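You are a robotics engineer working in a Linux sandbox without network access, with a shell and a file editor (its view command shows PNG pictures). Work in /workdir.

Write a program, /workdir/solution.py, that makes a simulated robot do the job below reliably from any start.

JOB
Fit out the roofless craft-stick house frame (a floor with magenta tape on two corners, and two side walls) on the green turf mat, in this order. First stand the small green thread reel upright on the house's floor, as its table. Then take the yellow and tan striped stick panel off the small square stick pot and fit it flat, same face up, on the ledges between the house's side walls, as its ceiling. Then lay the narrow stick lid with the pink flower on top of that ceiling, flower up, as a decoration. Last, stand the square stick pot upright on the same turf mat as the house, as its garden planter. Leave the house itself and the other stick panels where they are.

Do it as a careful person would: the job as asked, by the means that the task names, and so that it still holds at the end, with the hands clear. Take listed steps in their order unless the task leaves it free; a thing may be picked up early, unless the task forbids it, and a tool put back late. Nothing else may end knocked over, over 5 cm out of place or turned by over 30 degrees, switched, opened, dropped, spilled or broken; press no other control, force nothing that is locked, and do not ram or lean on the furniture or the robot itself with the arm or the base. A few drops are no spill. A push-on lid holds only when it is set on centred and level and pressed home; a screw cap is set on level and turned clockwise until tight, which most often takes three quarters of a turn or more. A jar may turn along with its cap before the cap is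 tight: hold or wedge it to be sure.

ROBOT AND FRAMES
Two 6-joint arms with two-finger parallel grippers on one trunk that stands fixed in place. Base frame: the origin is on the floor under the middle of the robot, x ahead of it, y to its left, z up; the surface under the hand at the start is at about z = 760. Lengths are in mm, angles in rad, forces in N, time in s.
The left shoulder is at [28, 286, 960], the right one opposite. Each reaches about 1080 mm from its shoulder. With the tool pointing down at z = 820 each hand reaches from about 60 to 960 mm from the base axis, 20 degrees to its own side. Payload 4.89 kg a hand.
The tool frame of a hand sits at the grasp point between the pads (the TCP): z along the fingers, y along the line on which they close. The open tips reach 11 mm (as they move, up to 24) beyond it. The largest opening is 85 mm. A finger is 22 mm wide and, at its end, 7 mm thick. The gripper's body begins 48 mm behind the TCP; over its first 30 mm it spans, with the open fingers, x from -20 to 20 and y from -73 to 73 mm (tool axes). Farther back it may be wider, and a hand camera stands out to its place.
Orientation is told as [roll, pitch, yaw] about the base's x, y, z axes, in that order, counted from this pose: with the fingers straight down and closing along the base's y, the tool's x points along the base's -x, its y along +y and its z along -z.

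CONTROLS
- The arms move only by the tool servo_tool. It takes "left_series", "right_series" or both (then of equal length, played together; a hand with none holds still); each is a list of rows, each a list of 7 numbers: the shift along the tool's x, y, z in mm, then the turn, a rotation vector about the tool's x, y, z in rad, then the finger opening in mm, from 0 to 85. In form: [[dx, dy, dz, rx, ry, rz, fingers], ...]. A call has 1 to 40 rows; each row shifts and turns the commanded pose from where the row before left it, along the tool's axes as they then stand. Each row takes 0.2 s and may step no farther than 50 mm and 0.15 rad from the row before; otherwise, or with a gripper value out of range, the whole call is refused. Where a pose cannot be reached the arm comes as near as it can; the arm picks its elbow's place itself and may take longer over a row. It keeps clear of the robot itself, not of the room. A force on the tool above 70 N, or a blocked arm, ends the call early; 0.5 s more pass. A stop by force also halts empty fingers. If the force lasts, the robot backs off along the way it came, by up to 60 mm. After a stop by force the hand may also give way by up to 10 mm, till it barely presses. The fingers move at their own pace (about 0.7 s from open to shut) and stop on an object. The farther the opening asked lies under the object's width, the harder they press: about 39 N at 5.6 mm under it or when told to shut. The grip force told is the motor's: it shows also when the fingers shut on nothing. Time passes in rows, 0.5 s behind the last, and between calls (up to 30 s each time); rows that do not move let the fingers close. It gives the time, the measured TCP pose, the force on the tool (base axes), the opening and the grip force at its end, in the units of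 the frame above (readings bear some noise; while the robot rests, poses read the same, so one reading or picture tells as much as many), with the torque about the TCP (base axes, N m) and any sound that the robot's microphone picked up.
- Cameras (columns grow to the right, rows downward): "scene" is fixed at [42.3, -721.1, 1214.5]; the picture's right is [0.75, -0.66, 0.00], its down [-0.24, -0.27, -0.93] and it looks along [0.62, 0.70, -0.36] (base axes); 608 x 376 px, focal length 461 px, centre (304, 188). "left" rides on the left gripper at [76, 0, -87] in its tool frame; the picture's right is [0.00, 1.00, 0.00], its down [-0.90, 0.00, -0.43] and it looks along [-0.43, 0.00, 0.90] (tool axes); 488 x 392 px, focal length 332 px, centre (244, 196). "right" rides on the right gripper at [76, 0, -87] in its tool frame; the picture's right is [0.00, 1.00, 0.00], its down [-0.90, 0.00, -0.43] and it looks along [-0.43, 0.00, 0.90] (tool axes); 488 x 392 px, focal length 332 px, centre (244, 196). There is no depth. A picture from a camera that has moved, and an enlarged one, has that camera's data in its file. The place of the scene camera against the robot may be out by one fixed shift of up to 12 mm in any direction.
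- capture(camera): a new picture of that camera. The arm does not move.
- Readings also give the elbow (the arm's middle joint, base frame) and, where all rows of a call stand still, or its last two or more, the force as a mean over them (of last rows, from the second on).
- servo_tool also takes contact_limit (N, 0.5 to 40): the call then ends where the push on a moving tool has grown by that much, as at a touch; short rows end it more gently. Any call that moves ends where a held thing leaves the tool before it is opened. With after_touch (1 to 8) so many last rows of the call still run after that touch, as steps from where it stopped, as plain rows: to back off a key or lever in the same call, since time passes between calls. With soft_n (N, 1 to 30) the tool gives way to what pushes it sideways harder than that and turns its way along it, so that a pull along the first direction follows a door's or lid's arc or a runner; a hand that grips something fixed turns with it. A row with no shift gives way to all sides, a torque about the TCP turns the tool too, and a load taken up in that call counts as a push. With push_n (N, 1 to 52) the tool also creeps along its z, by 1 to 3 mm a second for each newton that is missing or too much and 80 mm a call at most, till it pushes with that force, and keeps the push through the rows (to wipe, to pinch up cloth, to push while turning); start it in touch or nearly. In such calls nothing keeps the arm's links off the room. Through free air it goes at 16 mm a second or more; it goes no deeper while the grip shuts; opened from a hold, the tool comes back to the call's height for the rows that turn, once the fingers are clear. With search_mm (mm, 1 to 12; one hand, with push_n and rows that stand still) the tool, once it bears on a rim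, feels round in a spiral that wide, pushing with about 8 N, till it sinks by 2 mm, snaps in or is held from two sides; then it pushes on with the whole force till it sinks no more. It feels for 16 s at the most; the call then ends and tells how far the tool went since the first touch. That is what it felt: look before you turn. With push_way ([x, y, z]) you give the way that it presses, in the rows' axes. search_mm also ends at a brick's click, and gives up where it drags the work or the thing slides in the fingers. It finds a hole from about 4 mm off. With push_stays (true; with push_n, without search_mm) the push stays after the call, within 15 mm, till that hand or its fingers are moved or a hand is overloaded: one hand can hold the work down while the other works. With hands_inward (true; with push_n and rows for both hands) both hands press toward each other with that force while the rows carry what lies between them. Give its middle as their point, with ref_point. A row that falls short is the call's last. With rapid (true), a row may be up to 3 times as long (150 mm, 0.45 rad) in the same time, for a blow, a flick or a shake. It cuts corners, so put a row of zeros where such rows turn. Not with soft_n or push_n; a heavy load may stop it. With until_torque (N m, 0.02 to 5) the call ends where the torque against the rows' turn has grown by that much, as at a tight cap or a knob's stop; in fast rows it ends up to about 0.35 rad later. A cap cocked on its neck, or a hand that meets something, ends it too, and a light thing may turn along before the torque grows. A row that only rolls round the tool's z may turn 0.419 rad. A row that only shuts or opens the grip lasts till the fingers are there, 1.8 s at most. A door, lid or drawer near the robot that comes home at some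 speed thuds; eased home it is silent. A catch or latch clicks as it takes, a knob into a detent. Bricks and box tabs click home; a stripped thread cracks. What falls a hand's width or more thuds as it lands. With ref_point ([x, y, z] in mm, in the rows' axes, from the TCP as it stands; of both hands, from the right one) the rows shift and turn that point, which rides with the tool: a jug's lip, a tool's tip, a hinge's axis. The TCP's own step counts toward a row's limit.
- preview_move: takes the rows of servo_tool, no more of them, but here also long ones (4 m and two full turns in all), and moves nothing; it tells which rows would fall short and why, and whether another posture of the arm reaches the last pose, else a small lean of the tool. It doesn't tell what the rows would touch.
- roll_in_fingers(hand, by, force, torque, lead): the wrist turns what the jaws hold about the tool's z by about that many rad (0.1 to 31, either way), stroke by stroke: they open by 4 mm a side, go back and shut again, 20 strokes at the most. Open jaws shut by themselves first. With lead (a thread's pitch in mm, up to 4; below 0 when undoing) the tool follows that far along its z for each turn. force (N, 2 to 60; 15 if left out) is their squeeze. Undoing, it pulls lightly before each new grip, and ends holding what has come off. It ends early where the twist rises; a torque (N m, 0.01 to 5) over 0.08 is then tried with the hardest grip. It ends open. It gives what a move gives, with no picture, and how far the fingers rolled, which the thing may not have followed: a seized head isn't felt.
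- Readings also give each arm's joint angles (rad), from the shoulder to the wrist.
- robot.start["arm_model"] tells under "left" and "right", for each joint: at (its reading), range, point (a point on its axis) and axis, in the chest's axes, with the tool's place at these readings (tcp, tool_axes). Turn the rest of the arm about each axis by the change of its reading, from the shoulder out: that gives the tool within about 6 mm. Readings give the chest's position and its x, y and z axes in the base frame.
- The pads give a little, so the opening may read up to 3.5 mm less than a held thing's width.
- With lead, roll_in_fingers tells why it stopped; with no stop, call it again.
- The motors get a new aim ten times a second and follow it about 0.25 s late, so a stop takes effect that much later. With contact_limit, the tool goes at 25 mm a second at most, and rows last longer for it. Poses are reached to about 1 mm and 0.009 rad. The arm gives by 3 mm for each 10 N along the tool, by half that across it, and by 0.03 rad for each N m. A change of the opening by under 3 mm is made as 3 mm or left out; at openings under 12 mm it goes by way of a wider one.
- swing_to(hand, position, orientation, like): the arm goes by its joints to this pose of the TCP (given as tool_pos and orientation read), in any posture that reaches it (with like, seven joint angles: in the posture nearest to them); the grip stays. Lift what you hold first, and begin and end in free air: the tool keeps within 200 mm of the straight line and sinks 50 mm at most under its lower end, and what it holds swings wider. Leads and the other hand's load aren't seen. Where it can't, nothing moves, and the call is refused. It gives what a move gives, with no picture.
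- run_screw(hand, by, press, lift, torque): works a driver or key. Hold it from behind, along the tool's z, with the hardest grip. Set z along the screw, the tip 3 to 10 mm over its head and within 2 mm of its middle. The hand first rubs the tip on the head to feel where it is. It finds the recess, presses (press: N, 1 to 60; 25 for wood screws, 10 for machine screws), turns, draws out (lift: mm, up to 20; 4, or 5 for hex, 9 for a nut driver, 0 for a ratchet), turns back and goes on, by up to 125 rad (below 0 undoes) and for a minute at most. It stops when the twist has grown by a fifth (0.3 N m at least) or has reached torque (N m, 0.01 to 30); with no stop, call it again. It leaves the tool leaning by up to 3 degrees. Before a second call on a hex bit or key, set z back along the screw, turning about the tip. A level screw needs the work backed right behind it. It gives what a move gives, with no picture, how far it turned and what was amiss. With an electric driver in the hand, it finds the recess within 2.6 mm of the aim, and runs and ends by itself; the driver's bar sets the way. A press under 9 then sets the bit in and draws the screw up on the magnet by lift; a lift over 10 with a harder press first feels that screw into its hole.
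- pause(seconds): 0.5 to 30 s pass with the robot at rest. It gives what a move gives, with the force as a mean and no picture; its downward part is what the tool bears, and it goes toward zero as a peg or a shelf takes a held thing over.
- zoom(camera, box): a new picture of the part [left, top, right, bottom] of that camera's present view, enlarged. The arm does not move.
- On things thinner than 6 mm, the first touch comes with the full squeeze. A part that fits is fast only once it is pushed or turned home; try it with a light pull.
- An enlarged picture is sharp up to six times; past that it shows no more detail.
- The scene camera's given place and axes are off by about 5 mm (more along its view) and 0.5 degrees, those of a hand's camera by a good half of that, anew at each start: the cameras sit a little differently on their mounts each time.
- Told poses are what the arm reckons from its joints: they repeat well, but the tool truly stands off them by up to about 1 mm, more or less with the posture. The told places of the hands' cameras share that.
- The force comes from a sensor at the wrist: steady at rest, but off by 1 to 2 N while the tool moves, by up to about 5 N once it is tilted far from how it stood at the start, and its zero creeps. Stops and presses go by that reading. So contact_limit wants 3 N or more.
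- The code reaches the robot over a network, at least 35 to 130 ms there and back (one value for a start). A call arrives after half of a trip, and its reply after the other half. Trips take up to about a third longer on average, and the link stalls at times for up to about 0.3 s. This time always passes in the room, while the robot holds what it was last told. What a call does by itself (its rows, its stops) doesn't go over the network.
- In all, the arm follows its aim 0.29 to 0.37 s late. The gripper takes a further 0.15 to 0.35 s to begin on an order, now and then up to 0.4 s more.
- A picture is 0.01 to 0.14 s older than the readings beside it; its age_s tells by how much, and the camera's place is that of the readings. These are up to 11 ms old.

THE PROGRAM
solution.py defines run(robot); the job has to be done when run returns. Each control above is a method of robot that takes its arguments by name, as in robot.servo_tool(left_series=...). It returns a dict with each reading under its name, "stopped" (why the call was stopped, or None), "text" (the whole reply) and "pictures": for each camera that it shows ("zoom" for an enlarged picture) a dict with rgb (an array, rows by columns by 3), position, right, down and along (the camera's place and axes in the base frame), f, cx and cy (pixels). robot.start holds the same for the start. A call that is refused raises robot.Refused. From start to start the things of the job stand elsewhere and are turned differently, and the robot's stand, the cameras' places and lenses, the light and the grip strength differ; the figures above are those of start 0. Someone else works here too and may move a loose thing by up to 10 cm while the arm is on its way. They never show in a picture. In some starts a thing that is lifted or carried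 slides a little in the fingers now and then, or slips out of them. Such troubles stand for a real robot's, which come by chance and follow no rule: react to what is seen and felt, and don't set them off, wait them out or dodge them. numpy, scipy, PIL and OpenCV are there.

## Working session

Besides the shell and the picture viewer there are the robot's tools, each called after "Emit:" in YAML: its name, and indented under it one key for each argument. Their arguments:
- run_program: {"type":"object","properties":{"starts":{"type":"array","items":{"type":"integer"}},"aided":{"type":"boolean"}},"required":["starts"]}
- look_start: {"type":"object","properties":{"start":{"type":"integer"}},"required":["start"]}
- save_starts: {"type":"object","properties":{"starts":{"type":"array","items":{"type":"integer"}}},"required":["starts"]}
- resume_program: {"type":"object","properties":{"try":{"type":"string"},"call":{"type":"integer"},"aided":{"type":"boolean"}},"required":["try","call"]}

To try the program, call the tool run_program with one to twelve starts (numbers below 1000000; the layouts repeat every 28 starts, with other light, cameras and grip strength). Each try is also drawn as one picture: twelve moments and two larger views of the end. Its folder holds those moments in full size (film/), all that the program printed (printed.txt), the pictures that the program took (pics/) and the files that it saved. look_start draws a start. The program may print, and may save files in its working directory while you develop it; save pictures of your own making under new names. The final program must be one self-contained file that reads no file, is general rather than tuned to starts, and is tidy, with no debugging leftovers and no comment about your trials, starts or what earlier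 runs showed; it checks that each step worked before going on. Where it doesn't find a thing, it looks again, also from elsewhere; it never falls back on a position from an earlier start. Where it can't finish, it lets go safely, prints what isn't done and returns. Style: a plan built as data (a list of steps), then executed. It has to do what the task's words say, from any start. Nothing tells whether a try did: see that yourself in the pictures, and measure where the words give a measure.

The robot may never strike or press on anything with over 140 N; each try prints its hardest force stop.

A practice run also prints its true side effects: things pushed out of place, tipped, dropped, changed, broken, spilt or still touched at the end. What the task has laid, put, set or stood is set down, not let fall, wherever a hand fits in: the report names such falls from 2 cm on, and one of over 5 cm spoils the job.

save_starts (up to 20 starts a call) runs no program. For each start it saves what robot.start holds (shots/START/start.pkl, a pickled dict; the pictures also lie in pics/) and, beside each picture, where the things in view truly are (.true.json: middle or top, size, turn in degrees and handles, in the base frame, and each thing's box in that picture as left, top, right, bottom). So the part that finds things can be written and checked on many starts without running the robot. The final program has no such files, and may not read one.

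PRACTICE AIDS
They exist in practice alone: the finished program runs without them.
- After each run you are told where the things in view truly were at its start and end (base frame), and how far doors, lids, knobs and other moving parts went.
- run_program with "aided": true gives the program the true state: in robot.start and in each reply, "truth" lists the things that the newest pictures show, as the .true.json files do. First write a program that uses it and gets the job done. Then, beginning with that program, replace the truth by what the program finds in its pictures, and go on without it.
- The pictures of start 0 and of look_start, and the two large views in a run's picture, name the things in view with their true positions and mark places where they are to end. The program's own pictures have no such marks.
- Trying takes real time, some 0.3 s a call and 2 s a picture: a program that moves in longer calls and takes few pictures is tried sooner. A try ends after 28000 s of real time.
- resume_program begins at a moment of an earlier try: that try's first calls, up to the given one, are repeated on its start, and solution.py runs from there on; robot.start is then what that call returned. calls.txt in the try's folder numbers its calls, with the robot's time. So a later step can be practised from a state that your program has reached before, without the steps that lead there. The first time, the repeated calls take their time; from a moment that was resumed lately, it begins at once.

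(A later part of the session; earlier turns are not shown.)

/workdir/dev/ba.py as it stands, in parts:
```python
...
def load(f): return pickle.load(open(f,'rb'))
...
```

```bash
cd /workdir && ls && ls src dev runs && cat src/10_base.py && cat src/30_hand.py
```

```text
dev
pics
runs
shots
solution.py
src
start0
view
dev:
aided1.py
ba.py
fake.py
kin.py
lib.py
mont.py
p1.py
p2.py
p3.py
p4.py
quiet.py
t1.py
t2.py
t3.py
t4.py
tab.py

runs:
003_start0
004_start0
005_start0
006_start0
007_start0
009_start0

src:
10_base.py
30_hand.py
"""Fit out the craft-stick house: reel on its floor, panel on its ledges, lid on the panel, pot on the mat."""
import math
from collections import namedtuple

import cv2
import numpy as np
from scipy.spatial.transform import Rotation

rad = math.radians
UP = np.array([0.0, 0.0, 1.0])
TOOL_DOWN = np.diag([-1.0, 1.0, -1.0])


class Trouble(Exception):
    """A step did not go as it should; the message says how."""


# ---------------------------------------------------------------- geometry

def turn(vector):
    return Rotation.from_rotvec(vector).as_matrix()


def turn_vector(matrix):
    return Rotation.from_matrix(matrix).as_rotvec()


def yawed(angle):
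    return turn([0.0, 0.0, angle])


def wrap(angle, period=2 * math.pi):
    return (angle + period / 2) % period - period / 2


def squared_up(matrix):
    u, _, v = np.linalg.svd(matrix)
    return u @ v


class Pose:
    """A rigid frame: origin p and axes R. Called on points, it maps them into its parent frame."""

    def __init__(self, p=(0, 0, 0), R=np.eye(3)):
        self.p, self.R = np.array(p, float), np.array(R, float)

    def __call__(self, points):
        return np.asarray(points, float) @ self.R.T + self.p

    def __matmul__(self, other):
        return Pose(self(other.p), self.R @ other.R)

    def __add__(self, shift):
        return Pose(self.p + shift, self.R)

    def inverse(self):
        return Pose(-self.R.T @ self.p, self.R.T)

    def moved(self, x=0.0, y=0.0, z=0.0):
        """This frame shifted along its own axes."""
        return Pose(self([x, y, z]), self.R)

    @property
    def yaw(self):
        return math.atan2(self.R[1, 0], self.R[0, 0])

    @property
    def tilt(self):
        return math.acos(np.clip(self.R[2, 2], -1, 1))

    def level(self):
        return Pose(self.p, yawed(self.yaw))


def pointing(heading, dip, roll=math.pi):
    """Tool axes with the fingers toward `heading`, `dip` under the horizon; roll pi puts the camera on top."""
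    return yawed(heading) @ turn([0.0, dip - math.pi / 2, 0.0]) @ TOOL_DOWN @ yawed(roll)


def tip_reach(opening):
    """How far the finger tips stand beyond the TCP; they swing on 57.5 mm links."""
    return math.sqrt(57.5 ** 2 - (opening / 2 - 5.7) ** 2) - 33.0


# ---------------------------------------------------------------- arms

WRIST_UNDER = (0.3, 0.4, 0.0, 1.5, 2.5, 1.57, 0.0)      # the posture with the longest reach
WRIST_OVER = (0.3, 0.4, 0.0, 1.5, -0.2, -1.57, 0.0)     # keeps the wrist off the table under a flat tool
CAMERA_MOUNT = Pose([76, 0, -87], squared_up(np.array([[0, -0.902, -0.431], [1, 0, 0], [0, -0.431, 0.902]])))


class Kinematics:
    """The arm model that the robot tells at the start."""

    JOINTS = [0, 1, 3, 4, 5, 6]

    def __init__(self, start, name):
        model = start["arm_model"][name]
        chest = Pose(start["chest position"], squared_up(np.array(start["chest axes"]).T))
        self.zero = np.array(model["at"])
        self.limits = np.array(model["range"])
        self.limits[3, 0] = 0.3
        self.points = chest(model["point"])
        self.axes = np.array(model["axis"]) @ chest.R.T
        self.tool = chest @ Pose(model["tcp"], squared_up(np.array(model["tool_axes"]).T))

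    def forward(self, q):
        """The tool's pose, and a point and the axis of each joint."""
        frame, points, axes = Pose(), [], []
        for j in self.JOINTS:
            points.append(frame(self.points[j]))
            axes.append(frame.R @ self.axes[j])
            spin = cv2.Rodrigues(self.axes[j] * (q[j] - self.zero[j]))[0]
            frame = frame @ Pose(self.points[j] - spin @ self.points[j], spin)
        return frame @ self.tool, np.array(points), np.array(axes)

    def solve(self, goal, seed, free_roll=False):
        """Joint angles near `seed` that reach `goal` with room to spare, or None."""
        q = np.array(seed, float)
        for _ in range(40):
            tool, points, axes = self.forward(q)
            miss = np.r_[(goal.p - tool.p) / 300, turn_vector(goal.R @ tool.R.T)]
            if np.abs(miss).max() < 1e-3:
                break
            jacobian = np.r_[np.cross(axes, tool.p - points).T / 300, axes.T]
            step = np.linalg.solve(jacobian.T @ jacobian + 1e-3 * np.eye(6), jacobian.T @ miss)
            q[self.JOINTS] += step * min(1.0, 0.4 / np.abs(step).max())
            q[3] = max(q[3], 0.1)
        else:
            return None
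        if free_roll:
            q[6] = wrap(q[6])
        inside = (q > self.limits[:, 0] + 0.04) & (q < self.limits[:, 1] - 0.04)
        same_wrist = q[5] * np.sign(seed[5]) > 0.25
        outer = np.r_[points[3:], [tool.p]][:, :2]
        off_trunk = np.linalg.norm(outer, axis=1).min() > 230
        off_mount = np.linalg.norm(outer - points[0, :2], axis=1).min() > 190
        return q if inside[self.JOINTS].all() and same_wrist and off_trunk and off_mount else None

    def line(self, start, q, goal, stride=40.0):
        """Poses on a straight line to `goal`, yawing whichever way round the wrist allows, and the last angles."""
        twist = Rotation.from_matrix(goal.R @ start.R.T).as_quat()
        short_way = wrap(2 * math.atan2(twist[2], twist[3]))
        for yaw in (short_way, short_way - math.copysign(2 * math.pi, short_way)):
            rest = turn_vector(start.R.T @ yawed(-yaw) @ goal.R)
            count = math.ceil(max(np.linalg.norm(goal.p - start.p) / stride,
                                  (abs(yaw) + np.linalg.norm(rest)) / 0.13, 1))
            poses, angles = [], q
            for t in np.arange(1, count + 1) / count:
                poses.append(Pose(start.p + t * (goal.p - start.p), yawed(t * yaw) @ start.R @ turn(t * rest)))
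                angles = self.solve(poses[-1], angles)
                if angles is None:
                    break
            else:
                return poses, angles
        return None, None

    def can_follow(self, poses, posture):
        """Joint angles at the first of these poses if straight lines through them all can be run, else None."""
        first = q = self.solve(poses[0], posture, free_roll=True)
        for start, goal in zip(poses, poses[1:]):
            if q is not None:
                q = self.line(start, q, goal, stride=80.0)[1]
        return None if q is None else first


class Hand:
    """One arm with its gripper and camera."""

    def __init__(self, robot, name):
        self.robot, self.name = robot, name
        self.side = 1 if name == "left" else -1
        self.arm = Kinematics(robot.start, name)
        self.reading = robot.start
        self.aim = self.pose
        self.opening = 85.0
        self.mount_error = Pose()

    @property
    def pose(self):
        angles = self.reading[self.name + "_orientation"]
        return Pose(self.reading[self.name + "_tool_pos"], Rotation.from_euler("xyz", angles).as_matrix() @ TOOL_DOWN)

    @property
    def joints(self):
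        return np.array(self.reading[self.name + "_joint angles"])

    @property
    def width(self):
        return self.reading[self.name + "_width"]

    def _play(self, poses, openings, **options):
        """Send the tool through these poses. Tells why it stopped early, or None."""
        rows, last = [], self.aim
        for pose, opening in zip(poses, openings):
            step = last.inverse() @ pose
            rows.append([float(v) for v in (*step.p, *turn_vector(step.R), opening)])
            last = pose
        for first in range(0, len(rows), 40):
            self.reading = self.robot.servo_tool(**{self.name + "_series": rows[first:first + 40]}, **options)
            if self.reading["stopped"]:
                self.aim = self.pose
                return self.reading["stopped"]
        self.aim = last
        return None

    def _confirm(self, goal, stopped):
        miss = goal.inverse() @ self.pose
        if stopped or np.linalg.norm(miss.p) > 6 or np.linalg.norm(turn_vector(miss.R)) > 0.05:
            self.aim = self.pose
            raise Trouble(f"the {self.name} hand did not get where it was sent ({stopped or 'it fell short'})")
        self.aim = goal @ Pose(0.25 * miss.p, turn(0.25 * turn_vector(miss.R)))

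    def move(self, goal, opening=None, stride=40.0):
        """Go straight to `goal`, `stride` mm a row."""
        poses, _ = self.arm.line(self.aim, self.joints, goal, stride)
        if poses is None:
            raise Trouble(f"the {self.name} arm has no straight way to its next pose")
        if opening is not None:
            self.opening = opening
        self._confirm(goal, self._play(poses, [self.opening] * len(poses)))

    def lower(self, depth):
        """Sink by `depth` at most, till something is touched. Tells whether it was."""
        count = math.ceil(depth / 1.5)
        start = self.aim
        poses = [start + UP * (-depth * k / count) for k in range(1, count + 1)]
        stopped = self._play(poses, [self.opening] * count, contact_limit=3)
        self.aim = Pose(self.aim.p, start.R)
        return stopped is not None

    def fingers(self, *openings):
        self.opening = openings[-1]
        self._play([self.aim] * len(openings), openings)

    def travel(self, goal, joints, safe_z):
        """Go to `goal` in the posture of `joints`: up, across and down, or by a swing to change the posture."""
        height = max(safe_z, goal.p[2])
        if self.aim.p[2] < height - 5:
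            self.move(self.aim + UP * (height - self.aim.p[2]))
        above = goal + UP * (height - goal.p[2])
        if self.joints[5] * joints[5] < 0 or self.arm.line(self.aim, self.joints, above)[0] is None:
            self.swing(above, joints)
        self.move(above)
        if height > goal.p[2]:
            self.move(goal)

    def swing(self, goal, joints):
        angles = Rotation.from_matrix(goal.R @ TOOL_DOWN).as_euler("xyz")
        self.reading = self.robot.swing_to(hand=self.name, position=goal.p.tolist(), orientation=angles.tolist(),
                                           like=[float(v) for v in joints])
        self._confirm(goal, self.reading["stopped"])

    def picture(self):
        self.shot = self.robot.capture(camera=self.name)
        return self.shot["pictures"][self.name]


def camera_pose(target, distance, heading, dip, roll=math.pi):
    """The tool pose from which the hand's camera looks at `target` along that heading and dip."""
    camera = pointing(heading, dip, roll) @ yawed(math.pi / 2)
    return Pose(np.asarray(target) - distance * camera[:, 2], camera) @ CAMERA_MOUNT.inverse()
```

```bash
cd /workdir && cat dev/aided1.py dev/quiet.py dev/fake.py dev/mont.py dev/lib.py dev/ba.py
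```

```text
import pickle
def run(robot):
    L,Rr=Hand(robot,'left'),Hand(robot,'right'); truth={}
    def upd(r):
        for o in r.get('truth',[]): truth[o['name']]=o
    upd(robot.start)
    cnt=[0]
    def snap(h,name,P=None,half=None):
        pic=h.picture(); upd(h.shot); out={'pic':pic,'tool':(h.pose.p,h.pose.R),'width':h.width,'hand':h.name}
        if P is not None:
            d=np.array(P)-pic['position'];z=d@pic['along'];u=pic['cx']+pic['f']*(d@pic['right'])/z;v=pic['cy']+pic['f']*(d@pic['down'])/z;k=half*pic['f']/z
            box=[int(max(0,u-k*1.245)),int(max(0,v-k)),int(min(488,u+k*1.245)),int(min(392,v+k))]
            out['zoom']=robot.zoom(camera=h.name,box=box)['pictures']['zoom']
        out['truth']=dict(truth); cnt[0]+=1
        pickle.dump(out,open(f'{cnt[0]:02d}_{name}.pkl','wb'))
    def tp(n):
        o=truth[n]; return np.array(o.get('centre',o.get('top')),float),rad(o['yaw'])
    def rep(tag,n,h):
        upd(h.reading); o=truth[n]; c=tp(n)[0]; print(f"{h.reading['time_s']:6.1f} {tag:14s}",n[-5:],c,o['yaw'],o.get('tilt'),'in tool',h.pose.inverse()(c).round(1),'w',h.width,flush=True)
    def go(h,goal,posture,z=1020):
        q=h.arm.solve(goal,posture,True)
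        if q is None: print('other posture',goal.p); q=h.arm.solve(goal,WRIST_UNDER if posture[5]<0 else WRIST_OVER,True)
        if q is None: raise Trouble('no ik')
        h.travel(goal,q,z)
    def park(h): go(h,Pose([480,h.side*480,1050],pointing(0,rad(45),0 if h.joints[5]>0 else math.pi)),h.joints,1050)
    go(L,camera_pose([520,150,760],460,0,rad(90),0),WRIST_UNDER); snap(L,'over')
    go(Rr,camera_pose([520,-230,760],460,0,rad(90),0),WRIST_UNDER); snap(Rr,'over')
    park(Rr)
    go(L,camera_pose([880,30,857],420,rad(-10),rad(50),0),WRIST_UNDER); snap(L,'house_far')
    c,y=tp('stick house frame'); H=Pose([c[0],c[1],857],yawed(rad(4.3)))
    go(L,camera_pose(H([-20,0,30]),280,H.yaw,rad(50)),WRIST_OVER); snap(L,'house',H([-20,0,30]),95)
    # reel
    N='green thread reel'; t=rad(27)
    def reel_pose(c,az):
        R=pointing(az,t); return Pose(c+[0,0,5.5]-(tip_reach(32)-8)*R[:,2],R)
    place=reel_pose(H([-21,0,10]),H.yaw)
    for attempt in range(3):
        c,_=tp(N); pc,_=tp('striped stick panel'); best=None
        for h in(L,Rr):
            for az in np.radians(np.arange(-100,101,10)):
                g=reel_pose(c,az); pts=g([[0,y,z] for z,ys in((15,(-35,35)),(-30,(-60,0,60)),(-70,(-70,0,70)),(-120,(-40,40))) for y in ys])
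                cl=min(np.abs(pts[:,:2]-pc[:2]).max(1).min()-57,min(np.linalg.norm(pts[:,:2]-tp(n)[0][:2],axis=1).min()-r for n,r in(('maroon bottle cap',18),('flower lid',55)) if n in truth))
                sc=min(cl,30)-abs(az+h.side*.3)*5+h.side*3
                if best and sc<best[0]: continue
                q=h.arm.can_follow([g.moved(z=-45)+UP*20,g,g+UP*130,place+H.R@[-110,0,30],place],WRIST_OVER)
                if q is not None: best=(sc,h,g,q,az)
        _,h,g,q,az=best; print('reel',h.name,math.degrees(az),best[0])
        if h is Rr: park(L)
        h.travel(g.moved(z=-45)+UP*110,q,1000); snap(h,'reel_near',c,50); rep('near',N,h)
        if np.linalg.norm(tp(N)[0]-c)>4: continue
        h.move(g.moved(z=-45)+UP*20,60); snap(h,'reel_pre'); rep('pre',N,h)
        if np.linalg.norm(tp(N)[0]-c)>4: continue
        break
    h.move(g,stride=12); h.fingers(44,36,0,0); h.move(g.moved(z=-20)+UP*10,stride=12); snap(h,'reel_held'); rep('lifted',N,h)
    def trymove(h,N,tag,*a,**k):
        try: h.move(*a,**k)
        except Trouble as e: print('TROUBLE',tag,e,h.reading['text'].split('\n')[-3:]); h.reading=robot.pause(seconds=2); upd(robot.capture(camera='scene'));snap(h,'lost'); rep(tag,N,h); raise
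    trymove(h,N,'up',g+UP*130); snap(h,'reel_held'); rep('up',N,h)
    trymove(h,N,'carry',place+H.R@[-110,0,30]); snap(h,'reel_front',H([-55,0,0]),70); rep('front',N,h)
    trymove(h,N,'in',place+UP*8,stride=15); snap(h,'reel_in'); rep('in',N,h)
    print(h.lower(16)); h.fingers(39,39); h.move(h.aim.moved(z=-60),stride=12); h.move(h.aim+H.R@[-40,0,60],85); snap(h,'reel_done',H([0,0,10]),80); rep('done',N,h)
    # panel
    N='striped stick panel'
    if h is Rr: park(Rr)
    c,y=tp(N); go(L,camera_pose(c,260,0,rad(80)),WRIST_OVER,960); snap(L,'panel',c,80); rep('look',N,L)
    c,y=tp(N); R=pointing(y+math.pi/2,rad(12),-math.pi/2)
    if R[1,0]<0: R=pointing(y+math.pi/2,rad(12),math.pi/2)
    g=Pose(c+yawed(y+math.pi/2)@[-39,0,16.8]-24*R[:,2],R)
    L.move(g+[-45,0,70],54); L.move(g+[-35,0,0],stride=20); snap(L,'panel_pre'); rep('pre',N,L)
    L.move(g,stride=10); L.fingers(46,38,30,22,14,0); trymove(L,N,'lift',g+UP*30,stride=12); snap(L,'panel_held'); rep('lifted',N,L)
    R2=H.R@yawed(-y-math.pi/2)@turn(yawed(y+math.pi/2)@[0,-rad(12),0])@R
    place=Pose(H([-65,0,74]),R2)
    trymove(L,N,'up',g+UP*110); trymove(L,N,'carry',place+H.R@[-135,0,15])
    for az in(50,40,60,30):
        for dip in(72,80,65):
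            o=camera_pose(H([-30,0,60]),250,rad(az),rad(dip)); q=Rr.arm.solve(o,WRIST_UNDER,True)
            if q is not None: break
        if q is not None: break
    print('observer',az,dip,q)
    Rr.travel(o,q,1060); snap(Rr,'obs_house',H([-10,0,40]),95); rep('front',N,L)
    trymove(L,N,'in',place+UP*15,stride=15); snap(Rr,'obs_hover',H([-10,0,70]),95); rep('hover',N,L)
    print(L.lower(22)); L.fingers(14,14); L.move(L.aim.moved(z=-60),stride=12); snap(Rr,'obs_done',H([-10,0,70]),95); rep('done',N,L)
    L.move(L.aim+[-60,60,40],85); park(L)
    # lid
    N='flower lid'; h=Rr
    for attempt in range(3):
        c,y=tp(N); c[2]=760
        for dip in(75,70,65,60,55):
            def lid_pose(P):
                R=pointing(P.yaw-rad(4.6),rad(dip)); return Pose(P([-38,4,0])-tip_reach(52)*R[:,2]+11*R[:,0],R)
            g=lid_pose(Pose(c,yawed(y))); place=lid_pose(H@Pose([0,0,75],yawed(rad(4.6))))
            q=h.arm.can_follow([g+UP*100,g,g+UP*200,place+H.R@[-130,0,30],place,place+UP*30],WRIST_UNDER)
            if q is not None: break
        print('lid',dip,q)
        h.move(h.aim+[-120,-60,0])
        h.travel(g+UP*100,q,1020); snap(h,'lid_near',c,75); rep('near',N,h)
        if np.linalg.norm(tp(N)[0][:2]-c[:2])>4: continue
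        h.move(g+UP*25,52); snap(h,'lid_pre'); rep('pre',N,h)
        if np.linalg.norm(tp(N)[0][:2]-c[:2])>4: continue
        break
    h.move(g+UP*5,stride=12); print(h.lower(12)); h.move(h.aim+UP*3.2); h.fingers(44,36,0,0)
    trymove(h,N,'lift',h.aim+UP*25,stride=12); snap(h,'lid_held'); rep('lifted',N,h)
    trymove(h,N,'up',g+UP*200); snap(h,'lid_held'); rep('up',N,h)
    trymove(h,N,'carry',place+H.R@[-130,0,30]); snap(h,'lid_front'); rep('front',N,h)
    trymove(h,N,'in',place+UP*14,stride=15); snap(h,'lid_in'); rep('in',N,h)
    print(h.lower(22)); h.fingers(48,48); h.move(h.aim+UP*25,stride=12); h.move(h.aim+H.R@[-50,0,60],85); snap(h,'lid_done',H([0,0,80]),90); rep('done',N,h)
    h.move(h.aim+[-120,-60,0]); park(h)
    # pot
    N='square stick pot'; h=L
    c,y=tp(N); go(h,camera_pose(c,230,0,rad(85),0),WRIST_UNDER); snap(h,'pot',c,60); rep('look',N,h)
    go(h,camera_pose(c,230,rad(-40),rad(50),0),WRIST_UNDER,0); snap(h,'pot2',c,60)
    go(h,camera_pose(H([-100,60,-20]),330,rad(-10),rad(62),0),WRIST_UNDER,1000); snap(h,'mat')
    c,y=tp(N); R=pointing(y,rad(70),0); g=Pose(c+[0,0,3]-(tip_reach(58)-5)*R[:,2],R)
    R=pointing(0,rad(70),0); place=Pose(H([-106,95,-20+26])-(tip_reach(58)-5)*R[:,2],R)
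    print(h.arm.can_follow([g+UP*60,g,g+UP*110,place+UP*30,place],WRIST_UNDER))
    h.move(g+UP*180);h.move(g+UP*55); snap(h,'pot_pre'); rep('pre',N,h)
    h.move(g,stride=12); h.fingers(70,62,0,0); trymove(h,N,'lift',g+UP*25,stride=12); snap(h,'pot_held'); rep('lifted',N,h)
    trymove(h,N,'up',g+UP*110); trymove(h,N,'carry',place+UP*25); snap(h,'pot_front'); rep('front',N,h)
    print(h.lower(35)); h.fingers(70,70); h.move(h.aim.moved(z=-60),stride=12); h.move(h.aim+[-20,0,60],85); snap(h,'pot_done'); rep('done',N,h)

_run0=run
def run(robot):
    import sys,traceback
    old=sys.stdout; sys.stdout=open('log.txt','w')
    try: _run0(robot)
    except Exception as e:
        traceback.print_exc(file=sys.stdout); print('EXC',repr(e)[:150],file=old)
    finally: sys.stdout.close(); sys.stdout=old
"""kinematic stand-in for the robot, for catching planning errors offline"""
import pickle,json,sys,os,glob
import numpy as np
class Fake:
    class Refused(Exception): pass
    def __init__(s,ns,n):
        s.ns=ns; s.start=pickle.load(open(f'/workdir/shots/{n}/start.pkl','rb'))
        base=json.load(open('/workdir/shots/0/pics/000_scene.true.json'))['things']
        t={o['name']:o for o in json.load(open(f'/workdir/shots/{n}/pics/000_scene.true.json'))['things']}
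        m=t['green turf mat']['centre']
        t['stick house frame']={'name':'stick house frame','centre':[m[0]+17,m[1]+25,915],'yaw':-86}
        t['maroon bottle cap']={'name':'maroon bottle cap','centre':[m[0]-278,m[1]-93,766],'yaw':-86}
        s.start['truth']=list(t.values()); s.r=dict(s.start)
        s.K={h:ns['Kinematics'](s.start,h) for h in('left','right')}
    def pose(s,h): return s.ns['Pose'](s.r[h+'_tool_pos'],s.ns['Rotation'].from_euler('xyz',s.r[h+'_orientation']).as_matrix()@s.ns['TOOL_DOWN'])
    def set(s,h,P,q):
        s.r=dict(s.r); s.r[h+'_tool_pos']=list(P.p); s.r[h+'_orientation']=list(s.ns['Rotation'].from_matrix(P.R@s.ns['TOOL_DOWN']).as_euler('xyz')); s.r[h+'_joint angles']=list(q)
    def servo_tool(s,left_series=None,right_series=None,**k):
        h='left' if left_series else 'right'
        for r in left_series or right_series:
            assert np.linalg.norm(r[:3])<=50 and np.linalg.norm(r[3:6])<=.15,r
            P=s.pose(h)@s.ns['Pose'](r[:3],s.ns['turn'](r[3:6])); q=s.K[h].solve(P,s.r[h+'_joint angles']); assert q is not None
            s.set(h,P,q); s.r[h+'_width']=r[6]
        return s.r
    def swing_to(s,hand,position,orientation,like):
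        P=s.ns['Pose'](position,s.ns['Rotation'].from_euler('xyz',orientation).as_matrix()@s.ns['TOOL_DOWN'])
        q=s.K[hand].solve(P,like,True); print('   swing',hand,np.round(s.r[hand+'_joint angles'],2),None if q is None else q.round(2)); assert q is not None
        s.set(hand,P,q); return s.r
    def capture(s,camera): return s.r
    def zoom(s,camera,box): return {**s.r,'pictures':{'zoom':None}}
    def pause(s,seconds): return s.r
if __name__=='__main__':
    ns={}; exec(open('/workdir/solution.py').read(),ns); os.makedirs('/tmp/f',exist_ok=True); os.chdir('/tmp/f')
    import io,contextlib,traceback
    for n in map(int,sys.argv[1:]):
        b=io.StringIO()
        try:
            with contextlib.redirect_stdout(b): ns['run'](Fake(ns,n))
            e='ok'
        except Exception as x: e=[f'{f.lineno}:{f.line[:110]}' for f in traceback.extract_tb(x.__traceback__) if f.name=='run'] or traceback.extract_tb(x.__traceback__)[1].lineno,repr(x)
        print(n,e,[l[:40] for l in b.getvalue().split('\n') if l.split(' ')[0] in('reel','observer','lid','other','None') or 'swing' in l])
import sys,cv2,numpy as np
out=sys.argv[1]; cols=int(sys.argv[2]); sc=float(sys.argv[3]); fs=sys.argv[4:]
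ims=[cv2.imread(f) for f in fs]
ims=[cv2.resize(i,None,fx=sc,fy=sc,interpolation=cv2.INTER_AREA if sc<1 else cv2.INTER_CUBIC) for i in ims]
h=max(i.shape[0] for i in ims);w=max(i.shape[1] for i in ims)
rows=(len(ims)+cols-1)//cols
M=np.zeros((rows*h,cols*w,3),np.uint8)
for k,(i,f) in enumerate(zip(ims,fs)):
    cv2.putText(i,'/'.join(f.split('/')[-3:]).replace('pics/',''),(3,12),0,0.4,(0,0,255),1)
    M[k//cols*h:k//cols*h+i.shape[0],k%cols*w:k%cols*w+i.shape[1]]=i
cv2.imwrite(out,M)
import math, pickle
import numpy as np, cv2
from scipy.spatial.transform import Rotation as Rot
R0=np.diag([-1.,1.,-1.])
def rpy2R(o): return Rot.from_euler('xyz',o).as_matrix()@R0
def R2rpy(R): return Rot.from_matrix(R@R0.T).as_euler('xyz')
def Rz(a): return Rot.from_euler('z',a).as_matrix()
def Ry(a): return Rot.from_euler('y',a).as_matrix()
def Rx(a): return Rot.from_euler('x',a).as_matrix()
def proj(pic,P):
    d=np.asarray(P,float)-pic['position']
    z=d@pic['along']
    return np.stack([pic['cx']+pic['f']*(d@pic['right'])/z,pic['cy']+pic['f']*(d@pic['down'])/z],-1)
class Bot:
    def __init__(s,robot):
        s.r=robot; s.last=robot.start; s.w={'left':85,'right':85}; s.n=0
    def pose(s,h): return np.array(s.last[h+'_tool_pos']),rpy2R(s.last[h+'_orientation'])
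    def rows(s,h,p,R,w,step=40,rs=0.12):
        p0,Ra=s.pose(h); p=np.array(p,float)
        rv=Rot.from_matrix(Ra.T@R).as_rotvec()
        n=max(1,math.ceil(np.linalg.norm(p-p0)/step),math.ceil(np.linalg.norm(rv)/rs))
        out=[];Rc=Ra
        for i in range(n):
            out.append([*map(float,Rc.T@(p-p0)/n),*map(float,rv/n),w]); Rc=Rc@Rot.from_rotvec(rv/n).as_matrix()
        return out
    def move(s,h,p,R=None,w=None,step=40,rs=0.12,**k):
        if R is None: R=s.pose(h)[1]
        if w is not None: s.w[h]=w
        rows=s.rows(h,p,R,s.w[h],step,rs)
        for i in range(0,len(rows),40):
            s.last=s.r.servo_tool(**{h+'_series':rows[i:i+40]},**k)
            if s.last['stopped']: print('STOP',s.last['stopped']);break
        q,Q=s.pose(h)
        print(h,'->',np.round(p),'err',np.round(q-p,1),round(float(np.linalg.norm(Rot.from_matrix(Q.T@R).as_rotvec())),3),'q',s.last[h+'_joint angles'],'F',s.last[h+'_force'],'w',s.last[h+'_width'],'t',s.last['time_s'])
    def save(s,name,pic):
        pickle.dump(pic,open(name+'.pkl','wb')); cv2.imwrite(name+'.png',pic['rgb'][...,::-1])
    def cap(s,cam,name):
        r=s.r.capture(camera=cam); s.save(name,r['pictures'][cam]); return r['pictures'][cam]
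    def zoom(s,cam,pic,P,half,name):
        u,v=proj(pic,P); d=np.linalg.norm(np.array(P)-pic['position']); k=half*pic['f']/d
        H,W=pic['rgb'].shape[:2]
        box=[int(max(0,u-k*W/H)),int(max(0,v-k)),int(min(W,u+k*W/H)),int(min(H,v+k))]
        r=s.r.zoom(camera=cam,box=box); s.save(name,r['pictures']['zoom']); return r['pictures']['zoom']
def T(r,name):
    for o in r['truth']:
        if o['name']==name: return o
D=math.radians
CAM=np.array([76.,0,-87]); CA=math.atan2(0.4316,0.9021)
def campose(target,dist,az,down,roll=0):
    """tool pose such that the camera looks at target; roll 0: picture upside down (camera below)"""
    look=np.array([math.cos(az)*math.cos(down),math.sin(az)*math.cos(down),-math.sin(down)])
    Rc=Rz(az)@Ry(down-math.pi/2)@R0@Rz(roll)
    R=Rc@Ry(CA)
    c=np.array(target,float)-dist*look
    return c-R@CAM,R
exec(open('dev/lib.py').read())
import glob,itertools,sys
from scipy.optimize import least_squares
np.set_printoptions(precision=3,suppress=True,linewidth=150)
def axes(p): return np.array([p['right'],p['down'],p['along']]).T
def ortho(A):
    u,_,v=np.linalg.svd(A); return u@v
def fix(p,x):
    A=ortho(axes(p)); q=dict(p); B=A@Rot.from_rotvec(x[3:6]).as_matrix()
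    q['position']=p['position']+A@x[:3]; q['right'],q['down'],q['along']=B.T; 
    if len(x)>6: q['f']=p['f']*(1+x[6])
    return q
def ray(p,uv,k=0):
    uv=np.atleast_2d(uv); a=np.c_[(uv[:,0]-p['cx'])/p['f'],(uv[:,1]-p['cy'])/p['f']]
    a=a*(1+k*(a**2).sum(1,keepdims=True))
    d=np.c_[a,np.ones(len(a))]@axes(p).T
    return d/np.linalg.norm(d,axis=1,keepdims=True)
def epi(pa,pb,ua,ub,k=0):
    da,db=ray(pa,ua,k),ray(pb,ub,k); t=pb['position']-pa['position']; t=t/np.linalg.norm(t)
    n=np.cross(t,da); n/=np.linalg.norm(n,axis=1,keepdims=True)
    return (n*db).sum(1)
def tri(obs):
    A=np.zeros((3,3));b=np.zeros(3)
    for p,uv in obs:
        d=ray(p,uv)[0];M=np.eye(3)-np.outer(d,d);A+=M;b+=M@p['position']
    X=np.linalg.solve(A,b)
    return X,[round(float(np.linalg.norm(np.cross(X-p['position'],ray(p,uv)[0]))),2) for p,uv in obs]
def load(f): return pickle.load(open(f,'rb'))
if __name__=='__main__':
    R=sys.argv[1]
    pics={f.split('/')[-1][:-4]:load(f) for f in sorted(glob.glob(R+'/*.pkl'))}
    print({k:v for k,v in pics['h1'].items() if k!='rgb'});print({k:v for k,v in pics['h1_z1'].items() if k!='rgb'})
    sift=cv2.SIFT_create(contrastThreshold=0.02,enable_precise_upscale=True)
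    F={k:sift.detectAndCompute(cv2.cvtColor(p['rgb'],cv2.COLOR_RGB2GRAY),None) for k,p in pics.items()}
    M=[]
    for a,b in itertools.combinations(pics,2):
        if a[:2]==b[:2] or F[a][1] is None or F[b][1] is None: continue
        m=[x for x,y in cv2.BFMatcher().knnMatch(F[a][1],F[b][1],k=2) if x.distance<.7*y.distance]
        if len(m)<8: continue
        ua=np.array([F[a][0][x.queryIdx].pt for x in m])+.5;ub=np.array([F[b][0][x.trainIdx].pt for x in m])+.5
        e=epi(pics[a],pics[b],ua,ub); g=np.abs(e)<.02
        if g.sum()>=8: M.append((a,b,ua[g],ub[g])); print(a,b,g.sum(),np.median(e[g]).round(4),end='; ')
    def res(x): return np.concatenate([epi(fix(pics[a],x[:7]),fix(pics[b],x[:7]),ua,ub,x[7]) for a,b,ua,ub in M])*332
    for free in(6,7,8):
        r=least_squares(lambda y:np.r_[res(np.r_[y,np.zeros(8-free)]),y[:3]/5],np.zeros(free),loss='cauchy',f_scale=.4,x_scale=[1,1,1,.003,.003,.003,.003,.01][:free])
        print('\n',r.x[:3],r.x[3:]*1000,np.median(np.abs(r.fun)),np.median(np.abs(res(np.zeros(8)))))
```

```bash
cd /workdir && ls runs/009_start0 runs/009_start0/* | head -80; ls view | head -80
```

```text
runs/009_start0/01_over.pkl
runs/009_start0/02_over.pkl
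runs/009_start0/03_house_far.pkl
runs/009_start0/04_house.pkl
runs/009_start0/05_reel_near.pkl
runs/009_start0/06_reel_pre.pkl
runs/009_start0/07_reel_near.pkl
runs/009_start0/08_reel_near.pkl
runs/009_start0/09_reel_pre.pkl
runs/009_start0/10_reel_held.pkl
runs/009_start0/11_reel_held.pkl
runs/009_start0/12_reel_front.pkl
runs/009_start0/13_reel_in.pkl
runs/009_start0/14_reel_done.pkl
runs/009_start0/15_panel.pkl
runs/009_start0/16_panel_pre.pkl
runs/009_start0/17_panel_held.pkl
runs/009_start0/18_obs_house.pkl
runs/009_start0/19_obs_hover.pkl
runs/009_start0/20_obs_done.pkl
runs/009_start0/21_lid_near.pkl
runs/009_start0/22_lid_pre.pkl
runs/009_start0/23_lid_held.pkl
runs/009_start0/24_lost.pkl
runs/009_start0/calls.txt
runs/009_start0/film.png
runs/009_start0/log.txt
runs/009_start0/printed.txt
runs/009_start0/solution.py

runs/009_start0:
01_over.pkl
02_over.pkl
03_house_far.pkl
04_house.pkl
05_reel_near.pkl
06_reel_pre.pkl
07_reel_near.pkl
08_reel_near.pkl
09_reel_pre.pkl
10_reel_held.pkl
11_reel_held.pkl
12_reel_front.pkl
13_reel_in.pkl
14_reel_done.pkl
15_panel.pkl
16_panel_pre.pkl
17_panel_held.pkl
18_obs_house.pkl
19_obs_hover.pkl
20_obs_done.pkl
21_lid_near.pkl
22_lid_pre.pkl
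23_lid_held.pkl
24_lost.pkl
calls.txt
film
film.png
log.txt
pics
printed.txt
solution.py

runs/009_start0/film:
00_0s.png
01_16s.png
02_28s.png
03_34s.png
04_46s.png
05_61s.png
06_72s.png
07_84s.png
08_96s.png
09_101s.png
10_114s.png
11_115s.png

runs/009_start0/pics:
000_left.json
000_left.png
a.png
b.png
c.png
```

View /workdir/start0/pics/000_scene.png

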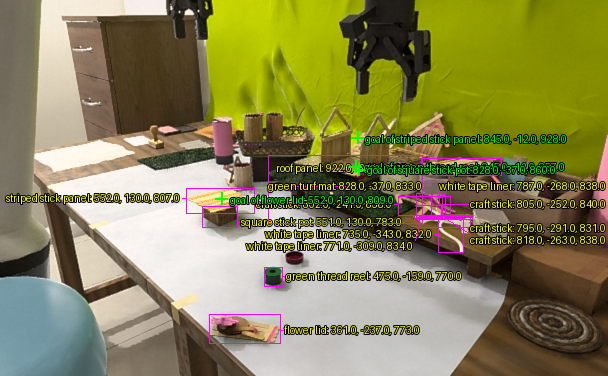

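```bash
cd /workdir && cat > dev/show.py <<'EOF'
"""show.py out cols scale files.pkl[:zoom]"""
import sys,cv2,pickle,numpy as np
out=sys.argv[1]; cols=int(sys.argv[2]); sc=float(sys.argv[3]); ims=[]
for f in sys.argv[4:]:
    f,_,k=f.partition(':'); d=pickle.load(open(f,'rb')); p=d if 'rgb' in d else d[k or 'pic']
    i=np.ascontiguousarray(p['rgb'][...,::-1]); i=cv2.resize(i,(int(488*sc),int(488*sc*i.shape[0]/i.shape[1])),interpolation=cv2.INTER_AREA if 488*sc<i.shape[1] else cv2.INTER_CUBIC)
    cv2.putText(i,'/'.join(f.split('/')[-2:])[:-4]+' '+k,(3,12),0,0.4,(0,0,255),1); ims.append(i)
h=max(i.shape[0] for i in ims);w=max(i.shape[1] for i in ims); rows=(len(ims)+cols-1)//cols
M=np.zeros((rows*h,cols*w,3),np.uint8)
for k,i in enumerate(ims): M[k//cols*h:k//cols*h+i.shape[0],k%cols*w:k%cols*w+i.shape[1]]=i
cv2.imwrite(out,M)
EOF
R=runs/009_start0; python dev/show.py view/a.png 4 1 $R/0[1-9]*.pkl $R/1[0-2]*.pkl; python dev/show.py view/b.png 4 1 $R/1[3-9]*.pkl $R/2*.pkl; cat $R/log.txt
```

```text
other posture [ 480. -480. 1050.]
reel left -59.99999999999999 27.547960544022068
  21.5 near            reel [ 475. -159.  770.] 108.0 0 in tool [-103.8   -0.2  112.3] w 85.2
  22.8 pre             reel [ 420. -165.  770.] 105.0 0 in tool [-32.5  50.   51.9] w 60.4
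reel left -100.0 23.117823841367066
  27.7 near            reel [ 414. -165.  770.] 105.0 0 in tool [-102.     5.9  113.2] w 60.4
reel left -100.0 21.527132579144006
  31.3 near            reel [ 414. -165.  770.] 105.0 0 in tool [-1.035e+02  1.000e-01  1.123e+02] w 60.4
  32.7 pre             reel [ 414. -165.  770.] 105.0 0 in tool [-23.2  -0.4  71.7] w 60.4
  38.4 lifted          reel [ 417. -149.  789.] 101.0 0 in tool [-4.5 -0.2 19.1] w 31.6
  39.8 up              reel [ 414. -166.  901.] 100.0 0 in tool [-3.8 -0.2 18.4] w 31.6
  43.5 front           reel [716. -21. 898.] -155.0 0 in tool [-4.  -0.3 19.3] w 31.6
  45.9 in              reel [826. -13. 875.] -155.0 0 in tool [-4.   0.2 19.2] w 31.6
True
  53.2 done            reel [825. -13. 867.] -155.0 0 in tool [-39.   -0.5 140.7] w 85.2
  56.3 look           panel [552. 130. 807.] -90.0 2 in tool [-36.3   0.6 147.6] w 85.2
  62.4 pre            panel [552. 130. 807.] -90.0 2 in tool [-0.6 -1.1 99.8] w 54.4
  68.2 lifted         panel [553. 130. 844.] -90.0 12 in tool [-0.  -0.9 65.7] w 2.0
observer 50 72 [0.1444265  0.48240211 0.         1.56407243 2.66333969 1.09438856
 2.56757401]
  71.2 front          panel [712. -22. 945.] -85.0 0 in tool [ 0.  -0.7 66.2] w 2.0
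  81.0 hover          panel [847. -11. 945.] -85.0 0 in tool [-0.1 -1.4 66.9] w 2.0
True
  87.6 done           panel [847. -11. 930.] -85.0 0 in tool [ 1.000e-01 -1.700e+00  1.267e+02] w 13.9
lid 75 [-0.08014694 -0.13026052  0.          2.3837021   2.07946856  1.3742744
  0.83796366]
 101.3 near           r lid [ 361. -237.  773.] 131.0 0 in tool [  3.2   1.9 115.5] w 85.2
 103.1 pre            r lid [ 361. -237.  773.] 131.0 0 in tool [24.   1.6 43. ] w 52.4
True
 110.4 lifted         r lid [ 363. -235.  798.] 133.0 0 in tool [29.7  4.4 21.6] w 38.1
TROUBLE up the right hand did not get where it was sent (stopped in row 5 (right hand): the held thing left the tool; the commanded pose is now the measured one) ['chest position: [0.1, -0.2, 960.0]', 'chest axes: [[1.0, 0.0, -0.0001], [0.0, 1.0, 0.0], [0.0001, 0.0, 1.0]]', 'stopped in row 5 (right hand): the held thing left the tool; the commanded pose is now the measured one']
 114.4 up             r lid [ 376. -297.  773.] 156.0 0 in tool [-70.3 -23.5 172.7] w 0.0
Traceback (most recent call last):
  File "solution.py", line 388, in run
    try: _run0(robot)
         ~~~~~^^^^^^^
  File "solution.py", line 366, in run
    trymove(h,N,'up',g+UP*200); snap(h,'lid_held'); rep('up',N,h)
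    ~~~~~~~^^^^^^^^^^^^^^^^^^^
  File "solution.py", line 319, in trymove
    try: h.move(*a,**k)
         ~~~~~~^^^^^^^^
  File "solution.py", line 221, in move
    self._confirm(goal, self._play(poses, [self.opening] * len(poses)))
    ~~~~~~~~~~~~~^^^^^^^^^^^^^^^^^^^^^^^^^^^^^^^^^^^^^^^^^^^^^^^^^^^^^^
  File "solution.py", line 211, in _confirm
    raise Trouble(f"the {self.name} hand did not get where it was sent ({stopped or 'it fell short'})")
<run_path>.Trouble: the right hand did not get where it was sent (stopped in row 5 (right hand): the held thing left the tool; the commanded pose is now the measured one)
```

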